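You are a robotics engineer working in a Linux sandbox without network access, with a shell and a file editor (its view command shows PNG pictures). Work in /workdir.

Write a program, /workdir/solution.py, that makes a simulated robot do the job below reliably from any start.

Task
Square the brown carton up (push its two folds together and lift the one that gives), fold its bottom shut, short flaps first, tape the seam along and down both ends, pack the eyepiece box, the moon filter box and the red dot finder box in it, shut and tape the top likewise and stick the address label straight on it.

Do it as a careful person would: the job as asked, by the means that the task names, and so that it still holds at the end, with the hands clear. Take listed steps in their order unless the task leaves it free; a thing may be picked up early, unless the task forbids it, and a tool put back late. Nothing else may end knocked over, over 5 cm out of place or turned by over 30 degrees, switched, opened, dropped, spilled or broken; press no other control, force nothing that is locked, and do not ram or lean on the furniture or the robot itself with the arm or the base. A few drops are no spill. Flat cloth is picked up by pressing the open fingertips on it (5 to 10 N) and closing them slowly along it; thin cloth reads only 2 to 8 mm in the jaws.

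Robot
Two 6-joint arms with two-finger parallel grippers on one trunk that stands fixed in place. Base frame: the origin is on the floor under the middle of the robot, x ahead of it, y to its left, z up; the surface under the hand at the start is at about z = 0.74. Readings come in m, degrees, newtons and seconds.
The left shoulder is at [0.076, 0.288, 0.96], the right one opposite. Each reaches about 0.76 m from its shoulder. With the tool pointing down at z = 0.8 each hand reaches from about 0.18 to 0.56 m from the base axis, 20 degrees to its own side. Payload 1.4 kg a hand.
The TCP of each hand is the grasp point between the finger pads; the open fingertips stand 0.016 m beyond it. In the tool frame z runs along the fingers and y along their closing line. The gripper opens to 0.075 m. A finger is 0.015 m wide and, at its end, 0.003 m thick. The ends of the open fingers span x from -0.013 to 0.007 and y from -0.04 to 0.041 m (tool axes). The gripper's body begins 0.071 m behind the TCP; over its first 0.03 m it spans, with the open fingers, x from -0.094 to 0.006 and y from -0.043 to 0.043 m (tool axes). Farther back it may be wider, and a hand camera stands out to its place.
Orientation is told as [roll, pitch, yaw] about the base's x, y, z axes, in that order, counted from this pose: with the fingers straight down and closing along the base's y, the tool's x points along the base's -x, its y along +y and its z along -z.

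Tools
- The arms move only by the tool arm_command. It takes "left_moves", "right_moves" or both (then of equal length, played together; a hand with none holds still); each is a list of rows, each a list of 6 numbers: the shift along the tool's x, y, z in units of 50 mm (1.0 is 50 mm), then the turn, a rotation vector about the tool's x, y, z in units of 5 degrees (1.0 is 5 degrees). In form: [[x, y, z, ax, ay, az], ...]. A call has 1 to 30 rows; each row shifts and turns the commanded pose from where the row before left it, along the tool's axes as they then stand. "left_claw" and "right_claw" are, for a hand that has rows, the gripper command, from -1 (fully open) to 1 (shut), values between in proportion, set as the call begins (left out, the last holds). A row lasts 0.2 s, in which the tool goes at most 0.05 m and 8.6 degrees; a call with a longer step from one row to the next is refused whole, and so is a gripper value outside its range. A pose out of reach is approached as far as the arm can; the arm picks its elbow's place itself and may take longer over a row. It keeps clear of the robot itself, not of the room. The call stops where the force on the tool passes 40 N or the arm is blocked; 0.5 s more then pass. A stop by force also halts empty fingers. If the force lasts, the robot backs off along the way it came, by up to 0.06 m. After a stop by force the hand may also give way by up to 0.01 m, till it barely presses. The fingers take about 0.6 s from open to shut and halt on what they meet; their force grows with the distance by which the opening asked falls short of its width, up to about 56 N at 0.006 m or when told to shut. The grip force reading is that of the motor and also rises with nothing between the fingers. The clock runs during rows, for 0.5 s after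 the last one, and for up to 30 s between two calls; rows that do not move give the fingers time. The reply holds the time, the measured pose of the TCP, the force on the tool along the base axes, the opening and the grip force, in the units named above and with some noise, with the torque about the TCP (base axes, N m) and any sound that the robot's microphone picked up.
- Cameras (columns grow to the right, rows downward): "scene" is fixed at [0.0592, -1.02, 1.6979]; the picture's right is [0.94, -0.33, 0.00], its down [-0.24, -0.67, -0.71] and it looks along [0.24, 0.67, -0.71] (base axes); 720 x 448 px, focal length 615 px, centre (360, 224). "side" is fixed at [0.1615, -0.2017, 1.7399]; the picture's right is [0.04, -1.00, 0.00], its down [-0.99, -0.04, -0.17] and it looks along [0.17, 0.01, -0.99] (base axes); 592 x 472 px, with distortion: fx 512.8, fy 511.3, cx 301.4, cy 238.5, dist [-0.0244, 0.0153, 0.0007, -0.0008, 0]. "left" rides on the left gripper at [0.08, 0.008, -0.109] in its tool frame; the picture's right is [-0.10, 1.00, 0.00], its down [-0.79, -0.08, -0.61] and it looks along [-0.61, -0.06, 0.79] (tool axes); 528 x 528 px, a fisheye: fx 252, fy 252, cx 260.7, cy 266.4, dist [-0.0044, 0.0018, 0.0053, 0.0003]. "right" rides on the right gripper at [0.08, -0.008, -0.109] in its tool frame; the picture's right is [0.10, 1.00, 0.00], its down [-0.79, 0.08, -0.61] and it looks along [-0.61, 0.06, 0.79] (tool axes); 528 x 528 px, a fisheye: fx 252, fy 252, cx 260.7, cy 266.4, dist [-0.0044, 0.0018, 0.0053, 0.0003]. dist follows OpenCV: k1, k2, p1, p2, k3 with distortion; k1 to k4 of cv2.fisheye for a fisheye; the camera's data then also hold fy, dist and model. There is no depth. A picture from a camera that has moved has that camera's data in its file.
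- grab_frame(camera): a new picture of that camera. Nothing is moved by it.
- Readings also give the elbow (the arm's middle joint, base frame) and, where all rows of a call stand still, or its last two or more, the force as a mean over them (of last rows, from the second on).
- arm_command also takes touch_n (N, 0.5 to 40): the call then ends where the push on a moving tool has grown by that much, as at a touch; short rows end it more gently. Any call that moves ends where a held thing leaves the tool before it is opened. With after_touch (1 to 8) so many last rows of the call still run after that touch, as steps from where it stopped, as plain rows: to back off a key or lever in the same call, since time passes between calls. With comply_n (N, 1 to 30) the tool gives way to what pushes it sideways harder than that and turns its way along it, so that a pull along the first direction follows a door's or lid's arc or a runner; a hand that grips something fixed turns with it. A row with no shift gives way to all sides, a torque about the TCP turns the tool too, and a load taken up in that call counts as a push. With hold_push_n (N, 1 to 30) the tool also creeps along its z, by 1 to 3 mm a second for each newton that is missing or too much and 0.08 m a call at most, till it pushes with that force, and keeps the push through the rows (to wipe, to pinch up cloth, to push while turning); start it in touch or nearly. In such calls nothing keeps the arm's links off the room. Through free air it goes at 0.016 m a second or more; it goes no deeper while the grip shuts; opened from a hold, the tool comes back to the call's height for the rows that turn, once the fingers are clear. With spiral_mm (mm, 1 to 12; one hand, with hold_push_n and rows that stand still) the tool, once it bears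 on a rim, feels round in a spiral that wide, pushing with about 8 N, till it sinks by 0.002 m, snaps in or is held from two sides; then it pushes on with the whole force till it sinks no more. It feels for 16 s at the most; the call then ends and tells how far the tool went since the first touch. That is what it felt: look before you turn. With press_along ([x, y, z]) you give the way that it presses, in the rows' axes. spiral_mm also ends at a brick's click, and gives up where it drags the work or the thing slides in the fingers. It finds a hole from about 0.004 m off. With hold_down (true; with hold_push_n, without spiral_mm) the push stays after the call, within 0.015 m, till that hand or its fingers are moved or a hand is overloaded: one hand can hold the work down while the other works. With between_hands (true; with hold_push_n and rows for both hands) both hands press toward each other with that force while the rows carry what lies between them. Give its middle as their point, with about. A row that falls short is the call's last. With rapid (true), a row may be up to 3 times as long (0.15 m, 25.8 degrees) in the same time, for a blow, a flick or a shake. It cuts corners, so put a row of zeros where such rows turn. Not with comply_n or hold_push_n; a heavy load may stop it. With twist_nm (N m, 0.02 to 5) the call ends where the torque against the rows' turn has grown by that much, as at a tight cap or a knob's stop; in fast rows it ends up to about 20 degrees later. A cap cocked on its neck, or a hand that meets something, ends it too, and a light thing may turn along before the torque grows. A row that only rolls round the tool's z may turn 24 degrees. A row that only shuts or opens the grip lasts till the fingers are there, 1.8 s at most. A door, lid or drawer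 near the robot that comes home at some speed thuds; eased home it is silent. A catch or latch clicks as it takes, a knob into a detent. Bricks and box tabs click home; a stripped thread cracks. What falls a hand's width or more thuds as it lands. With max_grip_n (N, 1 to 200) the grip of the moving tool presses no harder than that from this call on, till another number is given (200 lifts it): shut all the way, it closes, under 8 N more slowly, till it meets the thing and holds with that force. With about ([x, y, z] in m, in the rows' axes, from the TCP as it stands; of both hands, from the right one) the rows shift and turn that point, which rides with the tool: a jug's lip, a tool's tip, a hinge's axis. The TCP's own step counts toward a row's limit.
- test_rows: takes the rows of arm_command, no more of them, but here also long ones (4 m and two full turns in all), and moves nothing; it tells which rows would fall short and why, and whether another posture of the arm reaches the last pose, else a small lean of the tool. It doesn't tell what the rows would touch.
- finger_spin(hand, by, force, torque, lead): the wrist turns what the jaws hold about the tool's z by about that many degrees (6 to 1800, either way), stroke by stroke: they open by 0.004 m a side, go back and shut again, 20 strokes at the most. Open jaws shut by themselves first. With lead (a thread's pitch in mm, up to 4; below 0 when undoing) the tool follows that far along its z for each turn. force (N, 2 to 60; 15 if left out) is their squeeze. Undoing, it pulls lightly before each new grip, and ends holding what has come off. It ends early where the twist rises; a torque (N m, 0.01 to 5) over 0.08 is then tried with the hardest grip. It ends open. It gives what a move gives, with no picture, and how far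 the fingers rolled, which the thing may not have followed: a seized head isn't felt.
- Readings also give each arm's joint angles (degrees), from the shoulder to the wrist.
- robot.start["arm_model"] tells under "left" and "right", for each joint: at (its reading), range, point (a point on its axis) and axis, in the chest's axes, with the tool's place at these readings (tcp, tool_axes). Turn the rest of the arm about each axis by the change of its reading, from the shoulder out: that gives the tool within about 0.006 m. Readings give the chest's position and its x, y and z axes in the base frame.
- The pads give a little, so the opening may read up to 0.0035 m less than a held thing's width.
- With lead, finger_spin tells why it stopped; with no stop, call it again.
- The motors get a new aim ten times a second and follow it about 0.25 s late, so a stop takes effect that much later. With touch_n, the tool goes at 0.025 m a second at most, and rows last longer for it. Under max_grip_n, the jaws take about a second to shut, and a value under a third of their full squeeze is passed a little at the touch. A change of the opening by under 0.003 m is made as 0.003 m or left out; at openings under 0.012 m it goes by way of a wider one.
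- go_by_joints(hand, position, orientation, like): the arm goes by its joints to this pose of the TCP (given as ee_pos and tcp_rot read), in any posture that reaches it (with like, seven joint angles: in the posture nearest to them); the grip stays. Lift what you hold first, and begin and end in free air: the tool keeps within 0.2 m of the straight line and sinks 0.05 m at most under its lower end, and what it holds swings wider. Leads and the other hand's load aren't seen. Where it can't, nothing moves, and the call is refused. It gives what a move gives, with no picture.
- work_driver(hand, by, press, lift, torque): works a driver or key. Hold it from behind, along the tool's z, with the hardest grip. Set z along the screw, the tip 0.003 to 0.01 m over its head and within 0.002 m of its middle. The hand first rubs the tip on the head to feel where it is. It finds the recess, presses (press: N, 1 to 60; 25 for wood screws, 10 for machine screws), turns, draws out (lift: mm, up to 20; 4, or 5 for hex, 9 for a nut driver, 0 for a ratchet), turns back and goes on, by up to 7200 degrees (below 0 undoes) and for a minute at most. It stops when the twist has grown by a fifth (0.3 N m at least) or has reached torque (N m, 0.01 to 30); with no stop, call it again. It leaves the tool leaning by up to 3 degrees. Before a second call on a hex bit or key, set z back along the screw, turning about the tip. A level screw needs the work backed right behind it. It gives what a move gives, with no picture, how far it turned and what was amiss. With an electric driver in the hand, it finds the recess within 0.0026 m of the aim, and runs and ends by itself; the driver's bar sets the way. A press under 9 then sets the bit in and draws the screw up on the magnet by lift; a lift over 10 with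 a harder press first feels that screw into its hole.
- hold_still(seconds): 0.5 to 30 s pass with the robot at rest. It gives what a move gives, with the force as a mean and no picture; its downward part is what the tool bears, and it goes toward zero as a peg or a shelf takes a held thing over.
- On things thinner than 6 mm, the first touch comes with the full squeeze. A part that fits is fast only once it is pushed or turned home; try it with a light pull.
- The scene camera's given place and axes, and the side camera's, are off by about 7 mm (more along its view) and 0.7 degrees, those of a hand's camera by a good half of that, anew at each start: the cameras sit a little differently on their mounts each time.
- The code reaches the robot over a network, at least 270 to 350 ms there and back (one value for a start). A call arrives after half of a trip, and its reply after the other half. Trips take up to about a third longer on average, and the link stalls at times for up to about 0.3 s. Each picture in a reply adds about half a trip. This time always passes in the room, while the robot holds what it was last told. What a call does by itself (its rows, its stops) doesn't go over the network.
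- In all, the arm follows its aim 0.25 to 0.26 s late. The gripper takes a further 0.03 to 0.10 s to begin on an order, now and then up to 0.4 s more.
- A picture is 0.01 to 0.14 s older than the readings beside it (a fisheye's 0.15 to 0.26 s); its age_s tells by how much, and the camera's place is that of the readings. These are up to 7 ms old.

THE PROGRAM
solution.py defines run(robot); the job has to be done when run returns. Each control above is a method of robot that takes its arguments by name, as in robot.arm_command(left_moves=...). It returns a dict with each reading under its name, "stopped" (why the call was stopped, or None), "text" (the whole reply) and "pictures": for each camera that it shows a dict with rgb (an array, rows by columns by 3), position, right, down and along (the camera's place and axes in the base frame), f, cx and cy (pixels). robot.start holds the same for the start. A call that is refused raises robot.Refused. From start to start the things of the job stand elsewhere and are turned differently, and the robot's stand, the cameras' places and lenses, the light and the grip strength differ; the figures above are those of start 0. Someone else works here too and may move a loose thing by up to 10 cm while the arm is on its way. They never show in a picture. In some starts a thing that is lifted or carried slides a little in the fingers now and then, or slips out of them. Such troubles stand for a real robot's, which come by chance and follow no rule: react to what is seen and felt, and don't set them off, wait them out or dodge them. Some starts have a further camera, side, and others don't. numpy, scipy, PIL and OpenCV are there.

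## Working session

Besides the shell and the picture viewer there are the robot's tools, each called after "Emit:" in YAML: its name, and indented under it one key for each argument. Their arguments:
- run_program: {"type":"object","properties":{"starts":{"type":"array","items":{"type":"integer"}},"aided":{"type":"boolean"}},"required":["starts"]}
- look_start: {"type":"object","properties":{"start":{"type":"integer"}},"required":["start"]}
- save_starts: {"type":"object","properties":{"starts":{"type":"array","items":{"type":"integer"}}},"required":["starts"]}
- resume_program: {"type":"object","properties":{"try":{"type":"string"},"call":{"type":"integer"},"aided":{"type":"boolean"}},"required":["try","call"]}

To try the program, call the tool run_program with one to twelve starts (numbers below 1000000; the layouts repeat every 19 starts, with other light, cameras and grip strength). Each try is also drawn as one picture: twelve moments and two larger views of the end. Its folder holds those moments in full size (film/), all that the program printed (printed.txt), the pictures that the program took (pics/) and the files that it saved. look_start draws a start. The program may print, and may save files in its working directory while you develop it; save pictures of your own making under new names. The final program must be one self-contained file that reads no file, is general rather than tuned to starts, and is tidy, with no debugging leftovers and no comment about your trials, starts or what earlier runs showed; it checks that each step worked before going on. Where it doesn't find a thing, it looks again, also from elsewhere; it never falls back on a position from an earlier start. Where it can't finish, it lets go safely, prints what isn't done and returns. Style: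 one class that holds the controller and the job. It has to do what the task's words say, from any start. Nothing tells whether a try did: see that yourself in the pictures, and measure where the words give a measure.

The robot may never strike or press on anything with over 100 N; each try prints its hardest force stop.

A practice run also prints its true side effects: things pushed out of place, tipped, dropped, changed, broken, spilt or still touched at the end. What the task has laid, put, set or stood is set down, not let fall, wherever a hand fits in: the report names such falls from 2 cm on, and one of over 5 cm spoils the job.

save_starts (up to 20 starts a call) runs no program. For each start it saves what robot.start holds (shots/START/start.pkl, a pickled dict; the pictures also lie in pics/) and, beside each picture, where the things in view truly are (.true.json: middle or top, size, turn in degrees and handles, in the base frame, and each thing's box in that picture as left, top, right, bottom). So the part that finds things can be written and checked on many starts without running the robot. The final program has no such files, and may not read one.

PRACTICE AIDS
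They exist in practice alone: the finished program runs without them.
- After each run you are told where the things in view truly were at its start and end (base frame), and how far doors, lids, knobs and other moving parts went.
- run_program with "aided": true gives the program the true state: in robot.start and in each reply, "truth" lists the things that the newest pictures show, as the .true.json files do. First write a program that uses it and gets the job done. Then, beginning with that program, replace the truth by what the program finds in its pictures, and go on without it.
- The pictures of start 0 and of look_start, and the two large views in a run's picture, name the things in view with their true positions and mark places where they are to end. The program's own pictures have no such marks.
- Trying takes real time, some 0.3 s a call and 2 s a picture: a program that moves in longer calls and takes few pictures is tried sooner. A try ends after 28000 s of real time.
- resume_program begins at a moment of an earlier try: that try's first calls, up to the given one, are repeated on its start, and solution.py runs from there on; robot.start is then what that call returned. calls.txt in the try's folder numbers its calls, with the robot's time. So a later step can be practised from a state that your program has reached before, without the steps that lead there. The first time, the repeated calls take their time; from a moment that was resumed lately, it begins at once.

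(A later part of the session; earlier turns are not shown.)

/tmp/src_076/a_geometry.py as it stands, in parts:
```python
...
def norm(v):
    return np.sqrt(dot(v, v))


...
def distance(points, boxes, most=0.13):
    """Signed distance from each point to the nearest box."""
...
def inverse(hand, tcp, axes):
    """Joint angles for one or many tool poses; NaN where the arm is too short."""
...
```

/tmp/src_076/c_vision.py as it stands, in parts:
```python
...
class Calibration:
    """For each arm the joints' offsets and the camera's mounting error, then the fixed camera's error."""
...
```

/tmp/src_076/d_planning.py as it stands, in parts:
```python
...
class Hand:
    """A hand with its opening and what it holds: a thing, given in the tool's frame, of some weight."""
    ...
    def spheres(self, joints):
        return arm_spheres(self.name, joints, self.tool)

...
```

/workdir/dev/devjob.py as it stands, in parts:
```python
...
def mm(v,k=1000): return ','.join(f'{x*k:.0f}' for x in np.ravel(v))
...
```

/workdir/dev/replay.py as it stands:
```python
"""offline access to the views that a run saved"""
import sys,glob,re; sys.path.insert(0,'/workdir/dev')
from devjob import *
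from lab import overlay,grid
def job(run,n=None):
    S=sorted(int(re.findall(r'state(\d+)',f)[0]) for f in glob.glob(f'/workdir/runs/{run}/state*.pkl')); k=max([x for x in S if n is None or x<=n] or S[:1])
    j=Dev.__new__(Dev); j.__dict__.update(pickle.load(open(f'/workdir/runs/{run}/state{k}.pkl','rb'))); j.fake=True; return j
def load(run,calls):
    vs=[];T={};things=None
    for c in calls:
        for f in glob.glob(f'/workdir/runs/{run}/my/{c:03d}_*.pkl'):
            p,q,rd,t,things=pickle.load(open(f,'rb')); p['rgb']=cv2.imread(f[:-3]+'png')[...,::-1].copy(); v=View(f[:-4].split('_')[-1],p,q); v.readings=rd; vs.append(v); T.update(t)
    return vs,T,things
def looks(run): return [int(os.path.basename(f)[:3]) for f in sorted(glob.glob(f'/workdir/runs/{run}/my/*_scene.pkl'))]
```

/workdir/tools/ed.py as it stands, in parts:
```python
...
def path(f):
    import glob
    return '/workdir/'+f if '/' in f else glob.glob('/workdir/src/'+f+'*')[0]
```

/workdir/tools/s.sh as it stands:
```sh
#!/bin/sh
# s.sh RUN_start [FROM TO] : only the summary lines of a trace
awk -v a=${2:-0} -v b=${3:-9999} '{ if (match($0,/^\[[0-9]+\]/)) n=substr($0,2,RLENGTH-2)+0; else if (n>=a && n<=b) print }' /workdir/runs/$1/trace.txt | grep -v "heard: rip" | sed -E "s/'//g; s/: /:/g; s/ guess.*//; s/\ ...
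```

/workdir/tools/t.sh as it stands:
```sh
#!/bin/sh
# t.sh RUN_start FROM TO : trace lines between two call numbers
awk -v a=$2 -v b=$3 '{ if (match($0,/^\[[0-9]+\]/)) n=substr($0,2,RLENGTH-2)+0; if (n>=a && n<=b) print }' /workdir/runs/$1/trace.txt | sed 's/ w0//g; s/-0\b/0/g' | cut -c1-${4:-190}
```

```bash
cd /workdir; tools/s.sh 076_start125 0 60 200; tools/t.sh 076_start125 45 52 200; echo; tools/s.sh 076_start128 0 75 200;  tools/t.sh 076_start128 46 72 200
```

```text
 survey eye 1,1 y-0 gun -5,5 y-0 fee 1,-1 y0 car -0,1 sign 699,-187
== 16 0 t=15 
 16 drag l1.0/t18a120c44 r0.4/t9a-90c-90
 track 23 sc58 at 420,-154,746 y-92 err -1,-0,-0 y-0.0 W2/2 fl 0,0,0,0 {}
 23 push_f l3.6/t30a81c178 r5.2/t6a-92c178
 track 35 sc53 at 419,-206,806 y-91 err -2,-2,-1 y-0.7 W56/57 fl 0,0,0,0 {}
 35 overbe l0.3/t54a90c180 r2.6/t0a-180c-103
 track 45 sc55 at 422,-165,818 y-91 err -0,-0,-0 y-0.7 W87/88 fl 0,0,0,0 {}
== 45 1 t=109 
 45 stand_ l4.7/t42a-0c-0 r0.4/t27a110c-108
 > left hand out of reach, approached as far as the arm can:row 21 (row 21:the arm would meet the robots body; short by 0.008 m and 0.0 degrees)
 > stopped in row 21 (left hand):the arm was blocked (arm near the robots body); the commanded pose is now the measured one
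 > left hand out of reach, approached as far as the arm can:row 1 (row 1:the arm would meet the robots body; short by 0.004 m and 0.0 degrees)
 > left hand out of reach, approached as far as the arm can:row 1 (row 1:the arm would meet the robots body; short by 0.014 m and 1.0 degrees)
 let go at 49
 track 56 sc56 at 423,-164,818 y-91 err 1,1,-0 y-0.6 W88/88 fl 0,0,0,0 {}
 56 stand_ l2.1/t42a-0c-0 r0.4/t27a110c-92
 > left hand out of reach, approached as far as the arm can:row 8 (row 8:the arm would meet the robots body; short by 0.025 m and 8.0 degrees)
 > left hand out of reach, approached as far as the arm can:row 1 (row 1:the arm would meet the robots body; short by 0.019 m and 4.0 degrees)
 > left hand out of reach, approached as far as the arm can:row 1 (row 1:the arm would meet the robots body; short by 0.02 m and 4.0 degrees)
 let go at 59
[46] 141 travel |l 424,-20,1003 e-1,0,-6 F0,0,0 |r 329,-399,1030 e0,3,0 F2,1,1 
[47] 146 travel |l 252,-151,925 e-19,17,22 F0,0,-1 w45 |r 329,-399,1030 e0,3,-1 F0,0,0 
     > left hand out of reach, approached as far as the arm can: row 21 (row 21: the arm would meet the robot's body; short by 0.008 m and 0.0 degrees)
     > stopped in row 21 (left hand): the arm was blocked (arm near the robot's body); the commanded pose is now the measured one
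[48] 147 travel |l 263,-165,914 e-7,3,11 F-1,1,2 w45 |r 330,-401,1029 e0,1,-1 F1,1,1 
     > left hand out of reach, approached as far as the arm can: row 1 (row 1: the arm would meet the robot's body; short by 0.004 m and 0.0 degrees)
[49] 148 travel |l 262,-165,914 e-8,3,11 F0,1,1 w45 |r 330,-401,1030 e0,-1,-1 F1,0,-1 
     > left hand out of reach, approached as far as the arm can: row 1 (row 1: the arm would meet the robot's body; short by 0.014 m and 1.0 degrees)
  let go at 49
[50] 150 let_go |l 252,-153,946 e6,-3,-5 F0,-1,-1 w45 |r 325,-392,1083 e-3,0,-1 F-1,-1,-3 
[51] 152 travel |l 295,-48,969 e3,-7,1 F0,-2,0 w45 |r 343,-163,1046 e-1,-2,-2 F2,1,1 
  track 56 sc56 at 423,-164,818 y-91 err 1,1,0 y0.6 W88/88 fl 0,0,0,0 {} guess 2,1,0 y0
  56 stand_ l2.1/t42a-0c0 r0.4/t27a110c-92

 survey eye 3,-1 y-0 gun -1,1 y-0 fee 2,-2 y-0 car 0,1 sign 545,-141
== 16 0 t=14 
 16 drag l0.6/t18a90c59 r0.4/t18a-30c-91
 track 24 sc59 at 318,-172,746 y-98 err 2,1,-0 y-0.5 W2/2 fl 0,0,0,0 {}
 24 push_f l2.9/t30a76c172 r2.0/t6a-98c172
 track 36 sc53 at 314,-217,806 y-98 err 1,3,-2 y-0.7 W57/59 fl 0,0,0,0 {}
 36 overbe l0.4/t54a90c180 r2.3/t0a-180c-110
 track 46 sc59 at 322,-184,818 y-97 err -1,-2,-0 y0.2 W88/88 fl 0,0,0,0 {}
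== 46 1 t=98 
 46 stand_ l3.6/t49a-0c-0 r0.7/t27a130c-122
 > left hand out of reach, approached as far as the arm can:row 1 (row 1:the arm would meet the robots body; short by 0.006 m and 0.0 degrees)
 > left hand out of reach, approached as far as the arm can:row 1 (row 1:the arm would meet the robots body; short by 0.009 m and 1.0 degrees)
 > left hand out of reach, approached as far as the arm can:row 1 (row 1:the arm would meet the robots body; short by 0.008 m and 0.0 degrees)
 > left hand out of reach, approached as far as the arm can:row 1 (row 1:the arm would meet the robots body; short by 0.008 m and 0.0 degrees)
 > left hand out of reach, approached as far as the arm can:row 1 (row 1:the arm would meet the robots body; short by 0.008 m and 0.0 degrees)
 track 66 sc18,54 at 341,-188,818 y-99 err 1,-0,-0 y-0.4 W86/85 fl 0,0,0,0 {}
 let go at 66
 track 71 sc60 at 341,-188,818 y-99 err 1,-1,-0 y-0.2 W85/85 fl 0,0,0,0 {}
 71 stand_ l6.2/t28a-0c-0 r1.0/t36a113c-77
 > left hand out of reach, approached as far as the arm can:row 17 (row 17:the arm would meet the robots body; short by 0.004 m and 0.0 degrees)
 > left hand out of reach, approached as far as the arm can:row 1 (row 1:the arm would meet the robots body; short by 0.005 m and 1.0 degrees)
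 > left hand out of reach, approached as far as the arm can:row 1 (row 1:the arm would meet the robots body; short by 0.006 m and 1.0 degrees)
 let go at 74
 > the left forearm leant on something, up to 5 N
[47] 124 travel |l 359,-33,993 e0,-1,-9 F1,0,0 |r 331,-402,1030 e-3,0,-2 F-2,0,-2 
[48] 129 travel |l 169,-169,913 e1,3,2 F-1,1,1 w45 |r 331,-403,1030 e-3,-1,-1 F-1,0,-1 
[49] 130 settle |l 168,-169,913 e0,3,2 F0,0,1 w45 |r 331,-403,1030 e-2,-1,-1 F-1,0,-1 
[50] 131 settle |l 168,-170,913 e-5,0,4 F1,1,1 w45 |r 331,-403,1030 e-2,-1,-1 F-2,0,-1 
     > left hand out of reach, approached as far as the arm can: row 1 (row 1: the arm would meet the robot's body; short by 0.006 m and 0.0 degrees)
[51] 132 settle |l 168,-170,913 e-7,0,5 F-1,1,0 w45 |r 331,-403,1030 e-2,-1,-1 F-1,1,0 
     > left hand out of reach, approached as far as the arm can: row 1 (row 1: the arm would meet the robot's body; short by 0.009 m and 1.0 degrees)
[52] 133 settle |l 169,-169,913 e-55,4,15 F0,1,0 w45 |r 331,-403,1030 e-2,-1,-1 F-2,0,0 
     > left hand out of reach, approached as far as the arm can: row 1 (row 1: the arm would meet the robot's body; short by 0.008 m and 0.0 degrees)
[53] 134 settle |l 169,-169,913 e-80,8,23 F0,1,0 w45 |r 331,-403,1030 e-2,-1,-1 F-2,-1,0 
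     > left hand out of reach, approached as far as the arm can: row 1 (row 1: the arm would meet the robot's body; short by 0.008 m and 0.0 degrees)
[54] 135 settle |l 169,-169,913 e-80,11,31 F0,1,1 w45 |r 331,-403,1031 e-2,-1,-1 F-1,1,0 
     > left hand out of reach, approached as far as the arm can: row 1 (row 1: the arm would meet the robot's body; short by 0.008 m and 0.0 degrees)
[55] 138 grip |l 169,-170,913 e0,-1,-1 F0,1,1 |r 332,-403,1031 e-2,-1,-1 F-1,1,-1 
[56] 143 stand_ |l 452,-86,951 e1,-4,5 F2,-1,1 |r 332,-403,1031 e-2,-1,-1 F0,1,0 C=341,-181,742,-99,0 W=85
[57] 144 settle |l 452,-85,944 e1,-3,6 F0,-1,1 |r 332,-403,1031 e-2,-1,-1 F-2,-1,0 
[58] 146 settle |l 428,-79,963 e5,-6,-5 F3,-2,0 |r 332,-403,1031 e-2,-1,-1 F0,1,-1 
[59] 147 settle |l 423,-76,970 e5,-7,-6 F1,-1,-1 |r 332,-403,1031 e-2,-1,0 F0,0,-1 
[60] 149 grip |l 422,-75,970 e4,-6,-6 F0,-1,0 w45 |r 332,-403,1031 e-2,-1,0 F0,0,0 
[61] 151 stand_ |l 421,-71,1017 e1,-2,-15 F0,0,0 w45 |r 332,-403,1031 e-2,-1,0 F-1,1,0 
[62] 154 travel |l 317,-41,1089 e2,-3,-7 F1,-1,1 w45 |r 270,-166,1086 e2,-1,-3 F0,-1,0 
  track 66 sc18,54 at 341,-188,818 y-99 err 1,0,0 y0.4 W86/85 fl 0,0,0,0 {} guess -19,-68,-48 y-228
  let go at 66
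[67] 159 let_go |l 313,-29,1141 e-1,0,0 F-2,3,-4 w45 |r 266,-173,1136 e2,-1,-3 F-1,0,-2 
[68] 160 travel |l 343,-91,1040 e-1,3,7 F0,-1,1 w45 |r 240,-199,1036 e1,2,1 F1,0,2 
  track 71 sc60 at 341,-188,818 y-99 err 1,-1,0 y0.2 W85/85 fl 0,0,0,0 {} guess -1,0,0 y0
  71 stand_ l6.2/t28a-0c0 r1.0/t36a113c-77
[72] 189 travel |l 196,-122,914 e0,-2,9 F1,0,2 w45 |r 239,-200,1035 e1,2,0 F1,1,1 bB=2 W=83
     > left hand out of reach, approached as far as the arm can: row 17 (row 17: the arm would meet the robot's body; short by 0.004 m and 0.0 degrees)
```

```bash
cd /workdir; cat > /tmp/q4.py <<'E'
import sys; sys.path.insert(0,'/workdir/dev')
from replay import *
def recs(f):
    with open(f,'rb') as h:
        while True:
            try: yield pickle.load(h)
            except Exception: return
cal=Calibration(); rows=[]
for f in sorted(glob.glob('/workdir/runs/0[67]*/log.pkl')):
    for n,control,aim,r in recs(f):
        if control!='arm_command': continue
        for h in HANDS:
            axes=Rotation.from_euler("xyz", r[f"{h}_tcp_rot"], degrees=True).as_matrix() @ TOOL_DOWN
            q=inverse(h,vec(*r[f"{h}_ee_pos"]),axes)
            meet=any(l.startswith(h+' hand out of reach') and "robot's body" in l for l in r['text'].split('\n'))
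            rows.append((f.split('/')[3],n,h,q,aim[h],r[h+'_grip_width'],meet))
pickle.dump(rows,open('/tmp/rows.pkl','wb')); print(len(rows),sum(r[-1] for r in rows))
E
python /tmp/q4.py; cat > /tmp/q5.py <<'E'
import sys; sys.path.insert(0,'/workdir/dev')
from replay import *
rows=pickle.load(open('/tmp/rows.pkl','rb')); cal=Calibration()
def nm(n,i):
    if i<52: return 'fing'
    if i<68: return 'body'
    if i<71: return 'motor'
    if i<n: return 'cam'
    return (['head0','head1','wrist0','wrist1']+['fore%d'%k for k in range(7)]+['elb']*2+['up%d'%k for k in range(6)]+['base0','base1'])[i-n]
out=[]
for run,n,h,q,aim,w,meet in rows:
    if not np.isfinite(q).all(): continue
    H=Hand(h,cal,round(w,2)); C,R=H.spheres(q); k=len(H.tool)
    D=norm(C[:k+4,None]-C[-8:])-R[:k+4,None]-R[-8:]; i,j=np.unravel_index(D.argmin(),D.shape)
    T=distance(C[:-8],TRUNK)-R[:-8]
    out.append((meet,D.min(),nm(k,i),nm(k,len(C)-8+j),T.min(),nm(k,T.argmin()),run,n,h[0],mm(np.degrees(q),1),C[i]))
last=None
for o in out:
    if o[0] and (last is None or (o[6],o[8])!=(last[6],last[8]) or o[7]>last[7]+4): print('MEET own',mm(o[1]),*o[2:4],'trunk',mm(o[4]),*o[5:10],mm(o[10]))
    if o[0]: last=o
bad={(o[6],o[7]+d) for o in out if o[0] for d in range(-1,12)}
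ok=[o for o in out if (o[6],o[7]) not in bad]
seen=set()
for o in sorted(ok,key=lambda o:o[1])[:400]:
    if (o[6],o[7]//15) not in seen and len(seen)<14: seen.add((o[6],o[7]//15)); print('ok own',mm(o[1]),*o[2:4],'trunk',mm(o[4]),*o[5:10],mm(o[10]))
seen=set()
for o in sorted(ok,key=lambda o:o[4])[:400]:
    if (o[6],o[7]//15) not in seen and len(seen)<6: seen.add((o[6],o[7]//15)); print('ok own',mm(o[1]),*o[2:4],'trunk',mm(o[4]),*o[5:10])
E
python /tmp/q5.py
```

```text
27848 62
MEET own 171 wrist0 up5 trunk -8 elb 060_start4 252 l 89,46,98,-41,147,-74 64,-102,977
MEET own 162 wrist0 up4 trunk 5 elb 068_start17 46 l 91,39,120,-64,125,-76 56,-29,957
MEET own 158 wrist0 up3 trunk 5 elb 068_start17 55 l 93,38,123,-59,141,-73 44,-19,955
MEET own -18 cam up2 trunk 67 fing 072_start2 651 r -10,-2,132,80,64,-3 123,-303,1069
MEET own -18 cam up2 trunk 59 fing 072_start2 662 r 6,-6,132,78,74,-2 115,-293,1067
MEET own 163 wrist0 up4 trunk 6 cam 074_start2 406 l 54,23,119,7,112,46 249,38,1048
MEET own 147 wrist0 up3 trunk 4 body 075_start117 50 l 82,39,129,-66,128,-80 99,7,939
MEET own 165 wrist0 up4 trunk 3 fing 075_start120 55 l 83,44,117,-62,115,-81 100,-39,937
MEET own 160 wrist0 up4 trunk 11 body 075_start120 77 l 83,40,122,-60,126,-80 101,-21,947
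MEET own 160 wrist0 up4 trunk 10 body 075_start120 91 l 83,40,122,-61,127,-80 99,-20,945
MEET own 150 wrist0 up3 trunk 17 fing 076_start125 47 l 83,39,127,-68,130,-85 97,-1,944
MEET own 162 wrist0 up4 trunk 11 fing 076_start125 57 l 81,40,120,-57,123,-88 112,-26,954
MEET own 164 wrist0 up4 trunk 13 fing 076_start125 67 l 81,40,118,-53,123,-88 111,-34,961
MEET own 164 wrist0 up4 trunk 12 fing 076_start125 77 l 81,40,118,-52,122,-88 113,-35,961
MEET own 164 wrist0 up4 trunk 12 fing 076_start125 87 l 81,40,117,-52,123,-88 112,-35,961
MEET own 144 wrist0 up3 trunk 6 body 076_start128 50 l 93,38,131,-69,126,-81 47,11,938
MEET own 145 wrist0 up3 trunk 13 fing 076_start128 72 l 93,35,130,-58,145,-76 45,8,955
MEET own 144 wrist0 up3 trunk 7 fing 076_start128 84 l 90,36,131,-62,141,-78 59,10,947
MEET own 145 wrist0 up3 trunk 6 fing 076_start128 105 l 89,37,130,-67,120,-81 66,8,944
MEET own 146 wrist0 up3 trunk 4 fing 076_start128 115 l 89,38,130,-67,121,-81 66,6,943
ok own 34 cam up0 trunk 76 fing 076_start129 247 r -18,5,131,47,78,-5 169,-345,969
ok own 36 cam up0 trunk 78 fing 076_start129 206 r -18,6,131,47,78,-5 171,-345,969
ok own 36 cam up0 trunk 78 fing 076_start129 314 r -18,5,131,48,78,-5 171,-346,971
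ok own 38 body up0 trunk 80 elb 075_start118 490 r -62,-9,142,80,32,59 154,-364,966
ok own 39 cam up2 trunk 49 fing 075_start117 495 r -51,-0,138,65,39,28 174,-327,1072
ok own 40 cam up0 trunk 80 elb 076_start129 101 r -18,6,130,47,79,-6 173,-349,968
ok own 41 cam up0 trunk 80 elb 076_start129 290 r -17,6,130,48,78,-6 175,-348,970
ok own 43 cam up0 trunk 80 elb 076_start129 272 r -17,6,130,47,81,-7 175,-353,967
ok own 43 body up0 trunk 51 fing 075_start117 91 r -55,4,143,73,35,58 159,-360,930
ok own 47 cam up1 trunk 80 elb 072_start2 30 r -16,3,124,55,85,-4 184,-349,1003
ok own 47 cam up0 trunk 80 elb 076_start129 151 r -16,7,129,46,80,-6 181,-349,967
ok own 47 cam base1 trunk 1 cam 076_start129 58 r -11,21,140,20,109,2 173,-342,877
ok own 47 body up0 trunk 45 fing 075_start118 258 r -56,-6,150,62,29,68 164,-351,923
ok own 49 cam up0 trunk 80 elb 066_start4 547 r 8,-34,139,27,60,9 173,-248,1002
ok own 51 cam base1 trunk -1 cam 076_start129 42 r -14,22,139,19,100,-4
ok own 63 cam base1 trunk -1 cam 076_start129 189 r -20,23,137,20,99,-9
ok own 64 cam base1 trunk -1 cam 076_start129 225 r -22,23,137,21,95,-9
ok own 63 cam base1 trunk -1 cam 076_start129 134 r -17,23,137,19,103,-6
ok own 59 cam base1 trunk -0 cam 076_start129 61 r -16,23,137,20,103,-3
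ok own 58 cam base1 trunk 0 cam 076_start129 57 r -22,21,139,18,102,-9
```

```bash
cd /workdir; cat >> /tmp/q5.py <<'E'
print()
def near(o):
    r=[x for x in rows if x[0]==o[6] and x[1]==o[7] and x[2][0]==o[8]][0]; H=Hand(r[2],cal,round(r[5],2)); C,R=H.spheres(r[3]); T=distance(C[:-8],TRUNK)-R[:-8]; k=len(H.tool); S={}
    for i in np.argsort(T)[::-1]:
        if T[i]<.035: S[nm(k,i)]=f'{mm(T[i])}@{mm(C[i])}r{mm(R[i])}'
    return S
last=None
for o in out:
    if o[0] and o[4]<.03 and (last is None or (o[6],o[8])!=(last[6],last[8]) or o[7]>last[7]+4): print('M',o[6:9],near(o))
    if o[0]: last=o
seen=set()
for o in sorted(ok,key=lambda o:o[4])[:1500]:
    if (o[6],o[8],o[5]) not in seen and len(seen)<26: seen.add((o[6],o[8],o[5])); print('ok',o[6:9],near(o))
E
python /tmp/q5.py | sed -n '/^$/,$p' | sed "s/'//g"
```

```text
M (060_start4, 252, l) {elb: -8@23,49,1146r50}
M (068_start17, 46, l) {fing: 32@140,-171,902r13, fore1: 33@57,43,1148r40, fore2: 32@57,29,1110r40, fore3: 32@57,14,1072r40, fore4: 31@56,0,1033r40, fore5: 31@56,-14,995r40, body: 31@129,-159,902r14, fore6: 31@56,-29,957r40, elb: 5@17,75,1159r50}
M (068_start17, 55, l) {fing: 18@138,-134,887r13, fore0: 30@48,61,1187r40, body: 18@125,-125,889r14, fore1: 24@47,47,1148r40, wrist0: 23@44,-19,955r36, fore2: 21@46,34,1109r40, fore3: 21@46,21,1071r40, fore4: 20@45,8,1032r40, fore5: 19@44,-5,993r40, fore6: 19@44,-19,955r40, elb: 5@9,80,1160r50}
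M (074_start2, 406, l) {cam: 6@195,1,867r19}
M (075_start117, 50, l) {body: 4@178,-116,874r14, motor: 26@156,-110,913r30, fing: 8@180,-137,873r11, elb: 28@50,73,1154r50}
M (075_start120, 55, l) {motor: 30@143,-167,917r30, body: 7@162,-181,878r14, fing: 3@175,-190,872r12, elb: 18@49,53,1142r50}
M (075_start120, 77, l) {body: 11@177,-147,881r14, motor: 33@156,-140,920r30, fing: 13@178,-168,880r11, elb: 25@50,67,1154r50}
M (075_start120, 91, l) {body: 10@175,-146,881r14, motor: 32@154,-139,919r30, fing: 13@176,-167,880r11, elb: 23@48,67,1153r50}
M (076_start125, 47, l) {fing: 17@166,-160,883r10, elb: 26@47,74,1156r50, body: 18@145,-160,889r14}
M (076_start125, 57, l) {fing: 11@160,-197,877r9, elb: 31@56,69,1157r50, body: 13@154,-182,884r14}
M (076_start125, 67, l) {fing: 13@158,-203,879r9, elb: 30@55,69,1159r50, body: 15@152,-189,886r14}
M (076_start125, 77, l) {fing: 12@160,-203,878r9, elb: 31@56,69,1159r50, body: 14@154,-189,885r14}
M (076_start125, 87, l) {fing: 12@159,-203,878r9, elb: 30@55,69,1159r50, body: 14@153,-189,885r14}
M (076_start128, 50, l) {motor: 30@80,-117,917r30, body: 6@120,-115,877r14, fore0: 30@49,58,1179r40, fore1: 27@49,50,1139r40, wrist0: 26@47,11,938r36, fore2: 25@49,42,1098r40, fore3: 23@48,34,1058r40, fore4: 23@48,27,1018r40, fore5: 23@48,19,978r40, fore6: 22@47,11,938r40, fing: 6@131,-127,876r13, elb: 7@10,81,1155r50}
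M (076_start128, 72, l) {fing: 13@145,-93,882r13, motor: 32@38,-61,934r30, fore1: 30@48,61,1153r40, fore2: 25@47,50,1113r40, wrist0: 24@45,8,955r36, fore3: 22@47,40,1074r40, fore4: 21@46,29,1034r40, fore5: 21@46,18,995r40, fore6: 20@45,8,955r40, elb: 17@9,93,1167r50, body: 13@87,-143,884r14}
M (076_start128, 84, l) {fing: 7@162,-94,877r13, fore3: 34@59,38,1066r40, fore4: 34@59,29,1027r40, fore5: 34@59,19,987r40, fore6: 34@59,10,947r40, body: 7@148,-86,878r14, motor: 29@110,-102,916r30, elb: 15@19,85,1161r50}
M (076_start128, 105, l) {body: 11@142,-120,882r14, motor: 34@102,-121,921r30, fing: 6@151,-132,875r13, elb: 15@24,81,1159r50}
M (076_start128, 115, l) {body: 10@142,-121,881r14, motor: 33@103,-122,920r30, fing: 4@152,-133,874r13, elb: 14@25,80,1157r50}
ok (076_start129, 42, r) {cam: -1@173,-354,875r19}
ok (067_start8, 54, l) {fing: 31@168,-166,900r13, body: 29@155,-157,900r14, elb: 1@25,62,1150r50}
ok (061_start4, 258, l) {fing: 16@175,-131,885r13, body: 20@161,-128,891r14, elb: 2@24,64,1157r50}
ok (075_start120, 53, l) {body: 8@162,-179,879r14, fing: 4@174,-189,872r12, motor: 30@143,-167,917r30, elb: 18@49,55,1143r50}
ok (076_start127, 74, l) {body: 5@177,-264,875r14, wrist0: 33@138,-99,926r36, fing: 8@182,-280,870r9, motor: 26@172,-195,913r30, fore6: 29@138,-99,926r40}
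ok (067_start2, 240, l) {fing: 28@124,-76,897r13, fore1: 33@36,83,1165r40, body: 32@110,-68,903r14, fore2: 26@35,73,1125r40, fore3: 19@34,63,1085r40, fore4: 13@33,53,1046r40, wrist0: 9@30,33,967r36, head1: 9@21,-53,1023r34, fore5: 8@31,43,1006r40, head0: 7@21,-48,996r34, fore6: 5@30,33,967r40, motor: 5@19,-37,952r30, wrist1: 5@21,-49,1001r36}
ok (074_start8, 481, r) {cam: 6@189,-6,875r19, body: 30@190,105,898r14}
ok (076_start128, 48, l) {wrist1: 35@44,-70,975r36, motor: 30@81,-116,917r30, body: 6@120,-114,877r14, fore0: 30@49,58,1179r40, fore1: 27@49,50,1139r40, wrist0: 26@47,12,938r36, fore2: 25@49,43,1098r40, fore3: 24@48,35,1058r40, fore4: 23@48,27,1018r40, fore5: 23@48,19,978r40, fore6: 22@47,12,938r40, fing: 6@131,-127,876r13, elb: 7@10,81,1155r50}
ok (075_start117, 48, l) {fing: 6@160,-99,876r13, body: 7@147,-90,878r14, motor: 30@109,-101,917r30, elb: 17@21,86,1161r50}
ok (076_start127, 72, l) {body: 8@167,-230,879r14, motor: 30@146,-219,917r30, fing: 7@181,-239,873r12, elb: 11@46,30,1122r50}
ok (068_start8, 54, l) {fing: 31@163,-148,901r13, body: 30@150,-138,901r14, elb: 7@23,73,1156r50}
ok (074_start12, 48, l) {fing: 18@125,-88,887r13, body: 18@111,-80,889r14, fore0: 30@38,77,1193r40, fore1: 24@37,68,1153r40, elb: 23@-0,101,1168r50, fore2: 19@36,59,1113r40, head1: 16@24,-62,1010r34, fore3: 14@35,50,1073r40, head0: 14@24,-57,983r34, wrist1: 12@24,-58,988r36, wrist0: 11@32,24,954r36, fore4: 11@34,42,1033r40, motor: 11@22,-46,939r30, fore5: 8@33,33,993r40, fore6: 7@32,24,954r40}
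ok (072_start2, 25, r) {cam: 8@193,-311,874r19}
ok (067_start5, 49, l) {fing: 26@175,-204,895r12, body: 23@178,-180,893r14, elb: 9@40,51,1143r50}
ok (075_start118, 756, r) {elb: 32@37,-94,1180r50, cam: 9@180,30,884r19}
ok (074_start12, 49, l) {cam: 34@190,29,906r19, fing: 10@173,-85,879r13, body: 9@159,-77,880r14, elb: 21@27,87,1161r50}
ok (074_start2, 54, l) {body: 30@120,-45,901r14, fore3: 34@40,79,1084r40, fing: 31@134,-53,900r13, fore4: 29@40,72,1044r40, fore5: 24@39,65,1004r40, wrist0: 24@38,58,964r36, fore6: 20@38,58,964r40, motor: 14@29,-13,951r30, head0: 12@31,-23,994r34, head1: 12@31,-28,1021r34, wrist1: 10@31,-24,999r36}
ok (072_start17, 48, l) {motor: 35@146,-121,922r30, body: 12@183,-118,880r14, fing: 10@180,-142,877r12, elb: 24@46,71,1152r50}
ok (075_start123, 48, l) {fing: 11@181,-157,879r13, body: 14@170,-147,885r14, elb: 11@36,64,1151r50}
ok (071_start5, 480, l) {body: 11@195,-13,866r14, motor: 32@225,30,889r30}
ok (075_start119, 476, r) {cam: 11@195,-61,877r19, body: 32@160,43,903r14}
ok (074_start2, 404, l) {cam: 12@199,-3,871r19}
ok (067_start12, 59, l) {body: 12@180,-123,882r14, fing: 17@178,-147,885r12, elb: 21@44,70,1153r50}
ok (067_start12, 56, l) {fing: 15@148,-126,885r13, fore2: 33@57,42,1106r40, fore3: 32@56,32,1067r40, fore4: 31@56,22,1027r40, fore5: 31@56,12,988r40, fore6: 31@56,2,948r40, body: 15@136,-116,886r14, elb: 12@17,83,1160r50}
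ok (075_start123, 50, l) {body: 12@181,-187,881r14, motor: 30@178,-160,917r30, fing: 13@169,-219,879r9, elb: 32@64,51,1140r50}
ok (074_start1, 651, l) {body: 31@217,-81,822r14, cam: 12@203,30,838r19, motor: 15@193,-89,896r30}
```

```bash
cd /workdir; tools/s.sh 076_start129 0 90 160; tools/t.sh 076_start129 17 48 170
```

```text
 survey eye -5,-0 y1 gun -7,6 y-4 fee -5,-2 y-1 car -7,1 sign 543,-202
== 16 0 t=16 
 16 drag l0.8/t18a60c44 r0.4/t18a-30c-106
 track 23 sc53 at 291,-244,746 y-95 err -4,-1,-0 y0.7 W2/2 fl 0,0,0,0 {}
 23 drag l0.3/t18a120c74 r0.3/t9a-30c-105
 track 31 sc50 at 285,-241,746 y-99 err -3,-1,-0 y-0.9 W2/2 fl 0,0,0,0 {}
 31 drag l0.2/t18a120c74 r0.3/t9a-30c-105
 track 39 sc52 at 280,-240,746 y-98 err -8,-0,-0 y1.2 W2/2 fl 0,0,0,0 {}
 39 push_f l26.3/t34a57c172 r4.0/t7a-64c172
 track 48 sc57 at 288,-203,748 y-100 err -7,-5,1 y-0.5 W3/2 fl 0,0,0,0 {}
 48 drag l0.1/t9a90c165 r0.3/t9a-30c-105
 track 55 sc58 at 286,-233,748 y-101 err -3,-4,1 y-0.2 W3/2 fl 0,0,0,0 {}
 55 push_f l5.5/t31a65c169 r1.7/t7a-68c169
 track 66 sc60 at 298,-215,748 y-99 err -5,-5,1 y0.7 W3/2 fl 0,0,0,0 {}
 66 drag l0.2/t18a120c151 r0.3/t9a-30c-105
 track 73 sc55 at 282,-238,748 y-102 err -4,-4,1 y0.3 W3/2 fl 0,0,0,0 {}
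 73 push_f l5.4/t31a65c168 r2.4/t7a-68c168
 track 84 sc56 at 294,-216,749 y-101 err -5,-3,1 y-0.1 W4/3 fl 0,0,0,0 {}
 let go at 84
 track 89 sc55 at 294,-216,749 y-101 err -5,-3,1 y0.4 W4/3 fl 0,0,0,0 {}
 89 drag l0.3/t18a120c120 r0.3/t9a-30c-105
[17] 34 travel |l 288,-147,801 e-2,3,5 F-2,2,0 |r 290,-353,798 e3,-2,4 F0,-1,1 
[18] 36 drag |l 286,-146,770 e10,-22,31 F0,0,6 |r 291,-352,766 e-2,-4,10 F0,-1,7 
[19] 39 drag |l 294,-142,793 e0,5,-12 F0,-1,-1 |r 264,-346,798 e-3,0,-4 F0,0,-1 C=303,-168,742,-96,0
[20] 41 travel |l 218,-159,963 e1,0,-4 F1,0,0 |r 290,-269,988 e0,-3,-4 F1,0,-1 
  track 23 sc53 at 291,-244,746 y-95 err -4,-1,0 y0.7 W2/2 fl 0,0,0,0 {} guess 11,-4,0 y5
  23 drag l0.3/t18a120c74 r0.3/t9a-30c-105
[24] 48 travel |l 297,-148,801 e-2,3,4 F-1,2,0 |r 283,-353,796 e4,-1,2 F0,-1,1 
[25] 51 drag |l 296,-148,770 e16,-23,33 F0,0,6 |r 281,-352,766 e3,-5,8 F0,-1,6 
[26] 53 drag |l 296,-141,794 e-3,4,-12 F0,0,0 |r 263,-347,798 e-3,0,-3 F1,0,-1 C=299,-166,742,-98,0
[27] 55 travel |l 218,-160,962 e1,-1,-4 F1,-3,1 |r 263,-347,798 e-3,0,-3 F-1,0,-1 
[28] 57 travel |l 218,-160,962 e1,-1,-5 F1,-2,0 |r 290,-269,987 e0,-3,-5 F1,-1,-1 
  track 31 sc50 at 285,-241,746 y-99 err -3,-1,0 y0.9 W2/2 fl 0,0,0,0 {} guess 5,-1,0 y1
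  31 drag l0.2/t18a120c74 r0.3/t9a-30c-105
[32] 64 travel |l 300,-144,801 e0,4,4 F-1,3,0 |r 269,-349,798 e2,-1,4 F0,0,1 
[33] 67 drag |l 298,-144,770 e17,-22,33 F0,-2,7 |r 268,-347,767 e2,-5,8 F1,-1,8 
[34] 69 drag |l 297,-141,793 e-2,5,-12 F0,2,-1 |r 263,-347,798 e-3,0,-3 F0,0,-1 
[35] 71 travel |l 218,-160,964 e1,0,-3 F1,-2,0 |r 263,-347,798 e-3,0,-3 F0,0,-1 
[36] 73 travel |l 217,-160,964 e0,0,-3 F0,-3,1 |r 290,-269,988 e0,-3,-5 F0,0,-1 
  track 39 sc52 at 280,-240,746 y-98 err -8,0,0 y1.2 W2/2 fl 0,0,0,0 {} guess 0,0,0 y2
  39 push_f l26.3/t34a57c172 r4.0/t7a-64c172
[40] 79 travel |l 304,-49,795 e7,-8,16 F0,0,4 |r 243,-429,782 e3,1,2 F2,0,1 
[41] 82 feel |l 304,-57,785 e7,-24,42 F-1,0,13 |r 242,-428,755 e2,-2,3 F-1,-1,4 
[42] 85 push_f |l 301,-53,788 e-1,3,-2 F-2,2,0 |r 250,-378,756 e2,-9,-1 F2,-3,-1 C=307,-124,742,-99,0 eyepi=282,18,771,83,0 moon =297,80,761,81,0 red d=308,149,769,81,0 g
[43] 86 push_f |l 307,-52,786 e-1,-2,4 F-2,1,1 |r 256,-420,755 e1,2,1 F-2,0,2 
[44] 88 push_f |l 309,-31,803 e0,-2,-5 F2,0,-1 |r 254,-441,775 e-2,3,-4 F0,1,-1 
[45] 91 travel |l 298,-135,957 e-1,2,-12 F0,0,0 |r 290,-269,987 e0,-3,-5 F-1,1,-2 
  track 48 sc57 at 288,-203,748 y-100 err -7,-5,1 y0.5 W3/2 fl 0,0,0,0 {} guess 8,38,2 y-2
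  48 drag l0.1/t9a90c165 r0.3/t9a-30c-105
```

```bash
cd /workdir; python - <<'E'
import cv2,numpy as np,glob
d='/workdir/runs/076_start129/'
fs=sorted(glob.glob(d+'my/*_scene.png'))[:4]; print(fs)
cv2.imwrite('/tmp/v.png',np.vstack([np.hstack([cv2.imread(f) for f in fs[:2]]),np.hstack([cv2.imread(f) for f in fs[2:4]])]))
E
```

```text
['/workdir/runs/076_start129/my/016_scene.png', '/workdir/runs/076_start129/my/023_scene.png', '/workdir/runs/076_start129/my/031_scene.png', '/workdir/runs/076_start129/my/039_scene.png']
```

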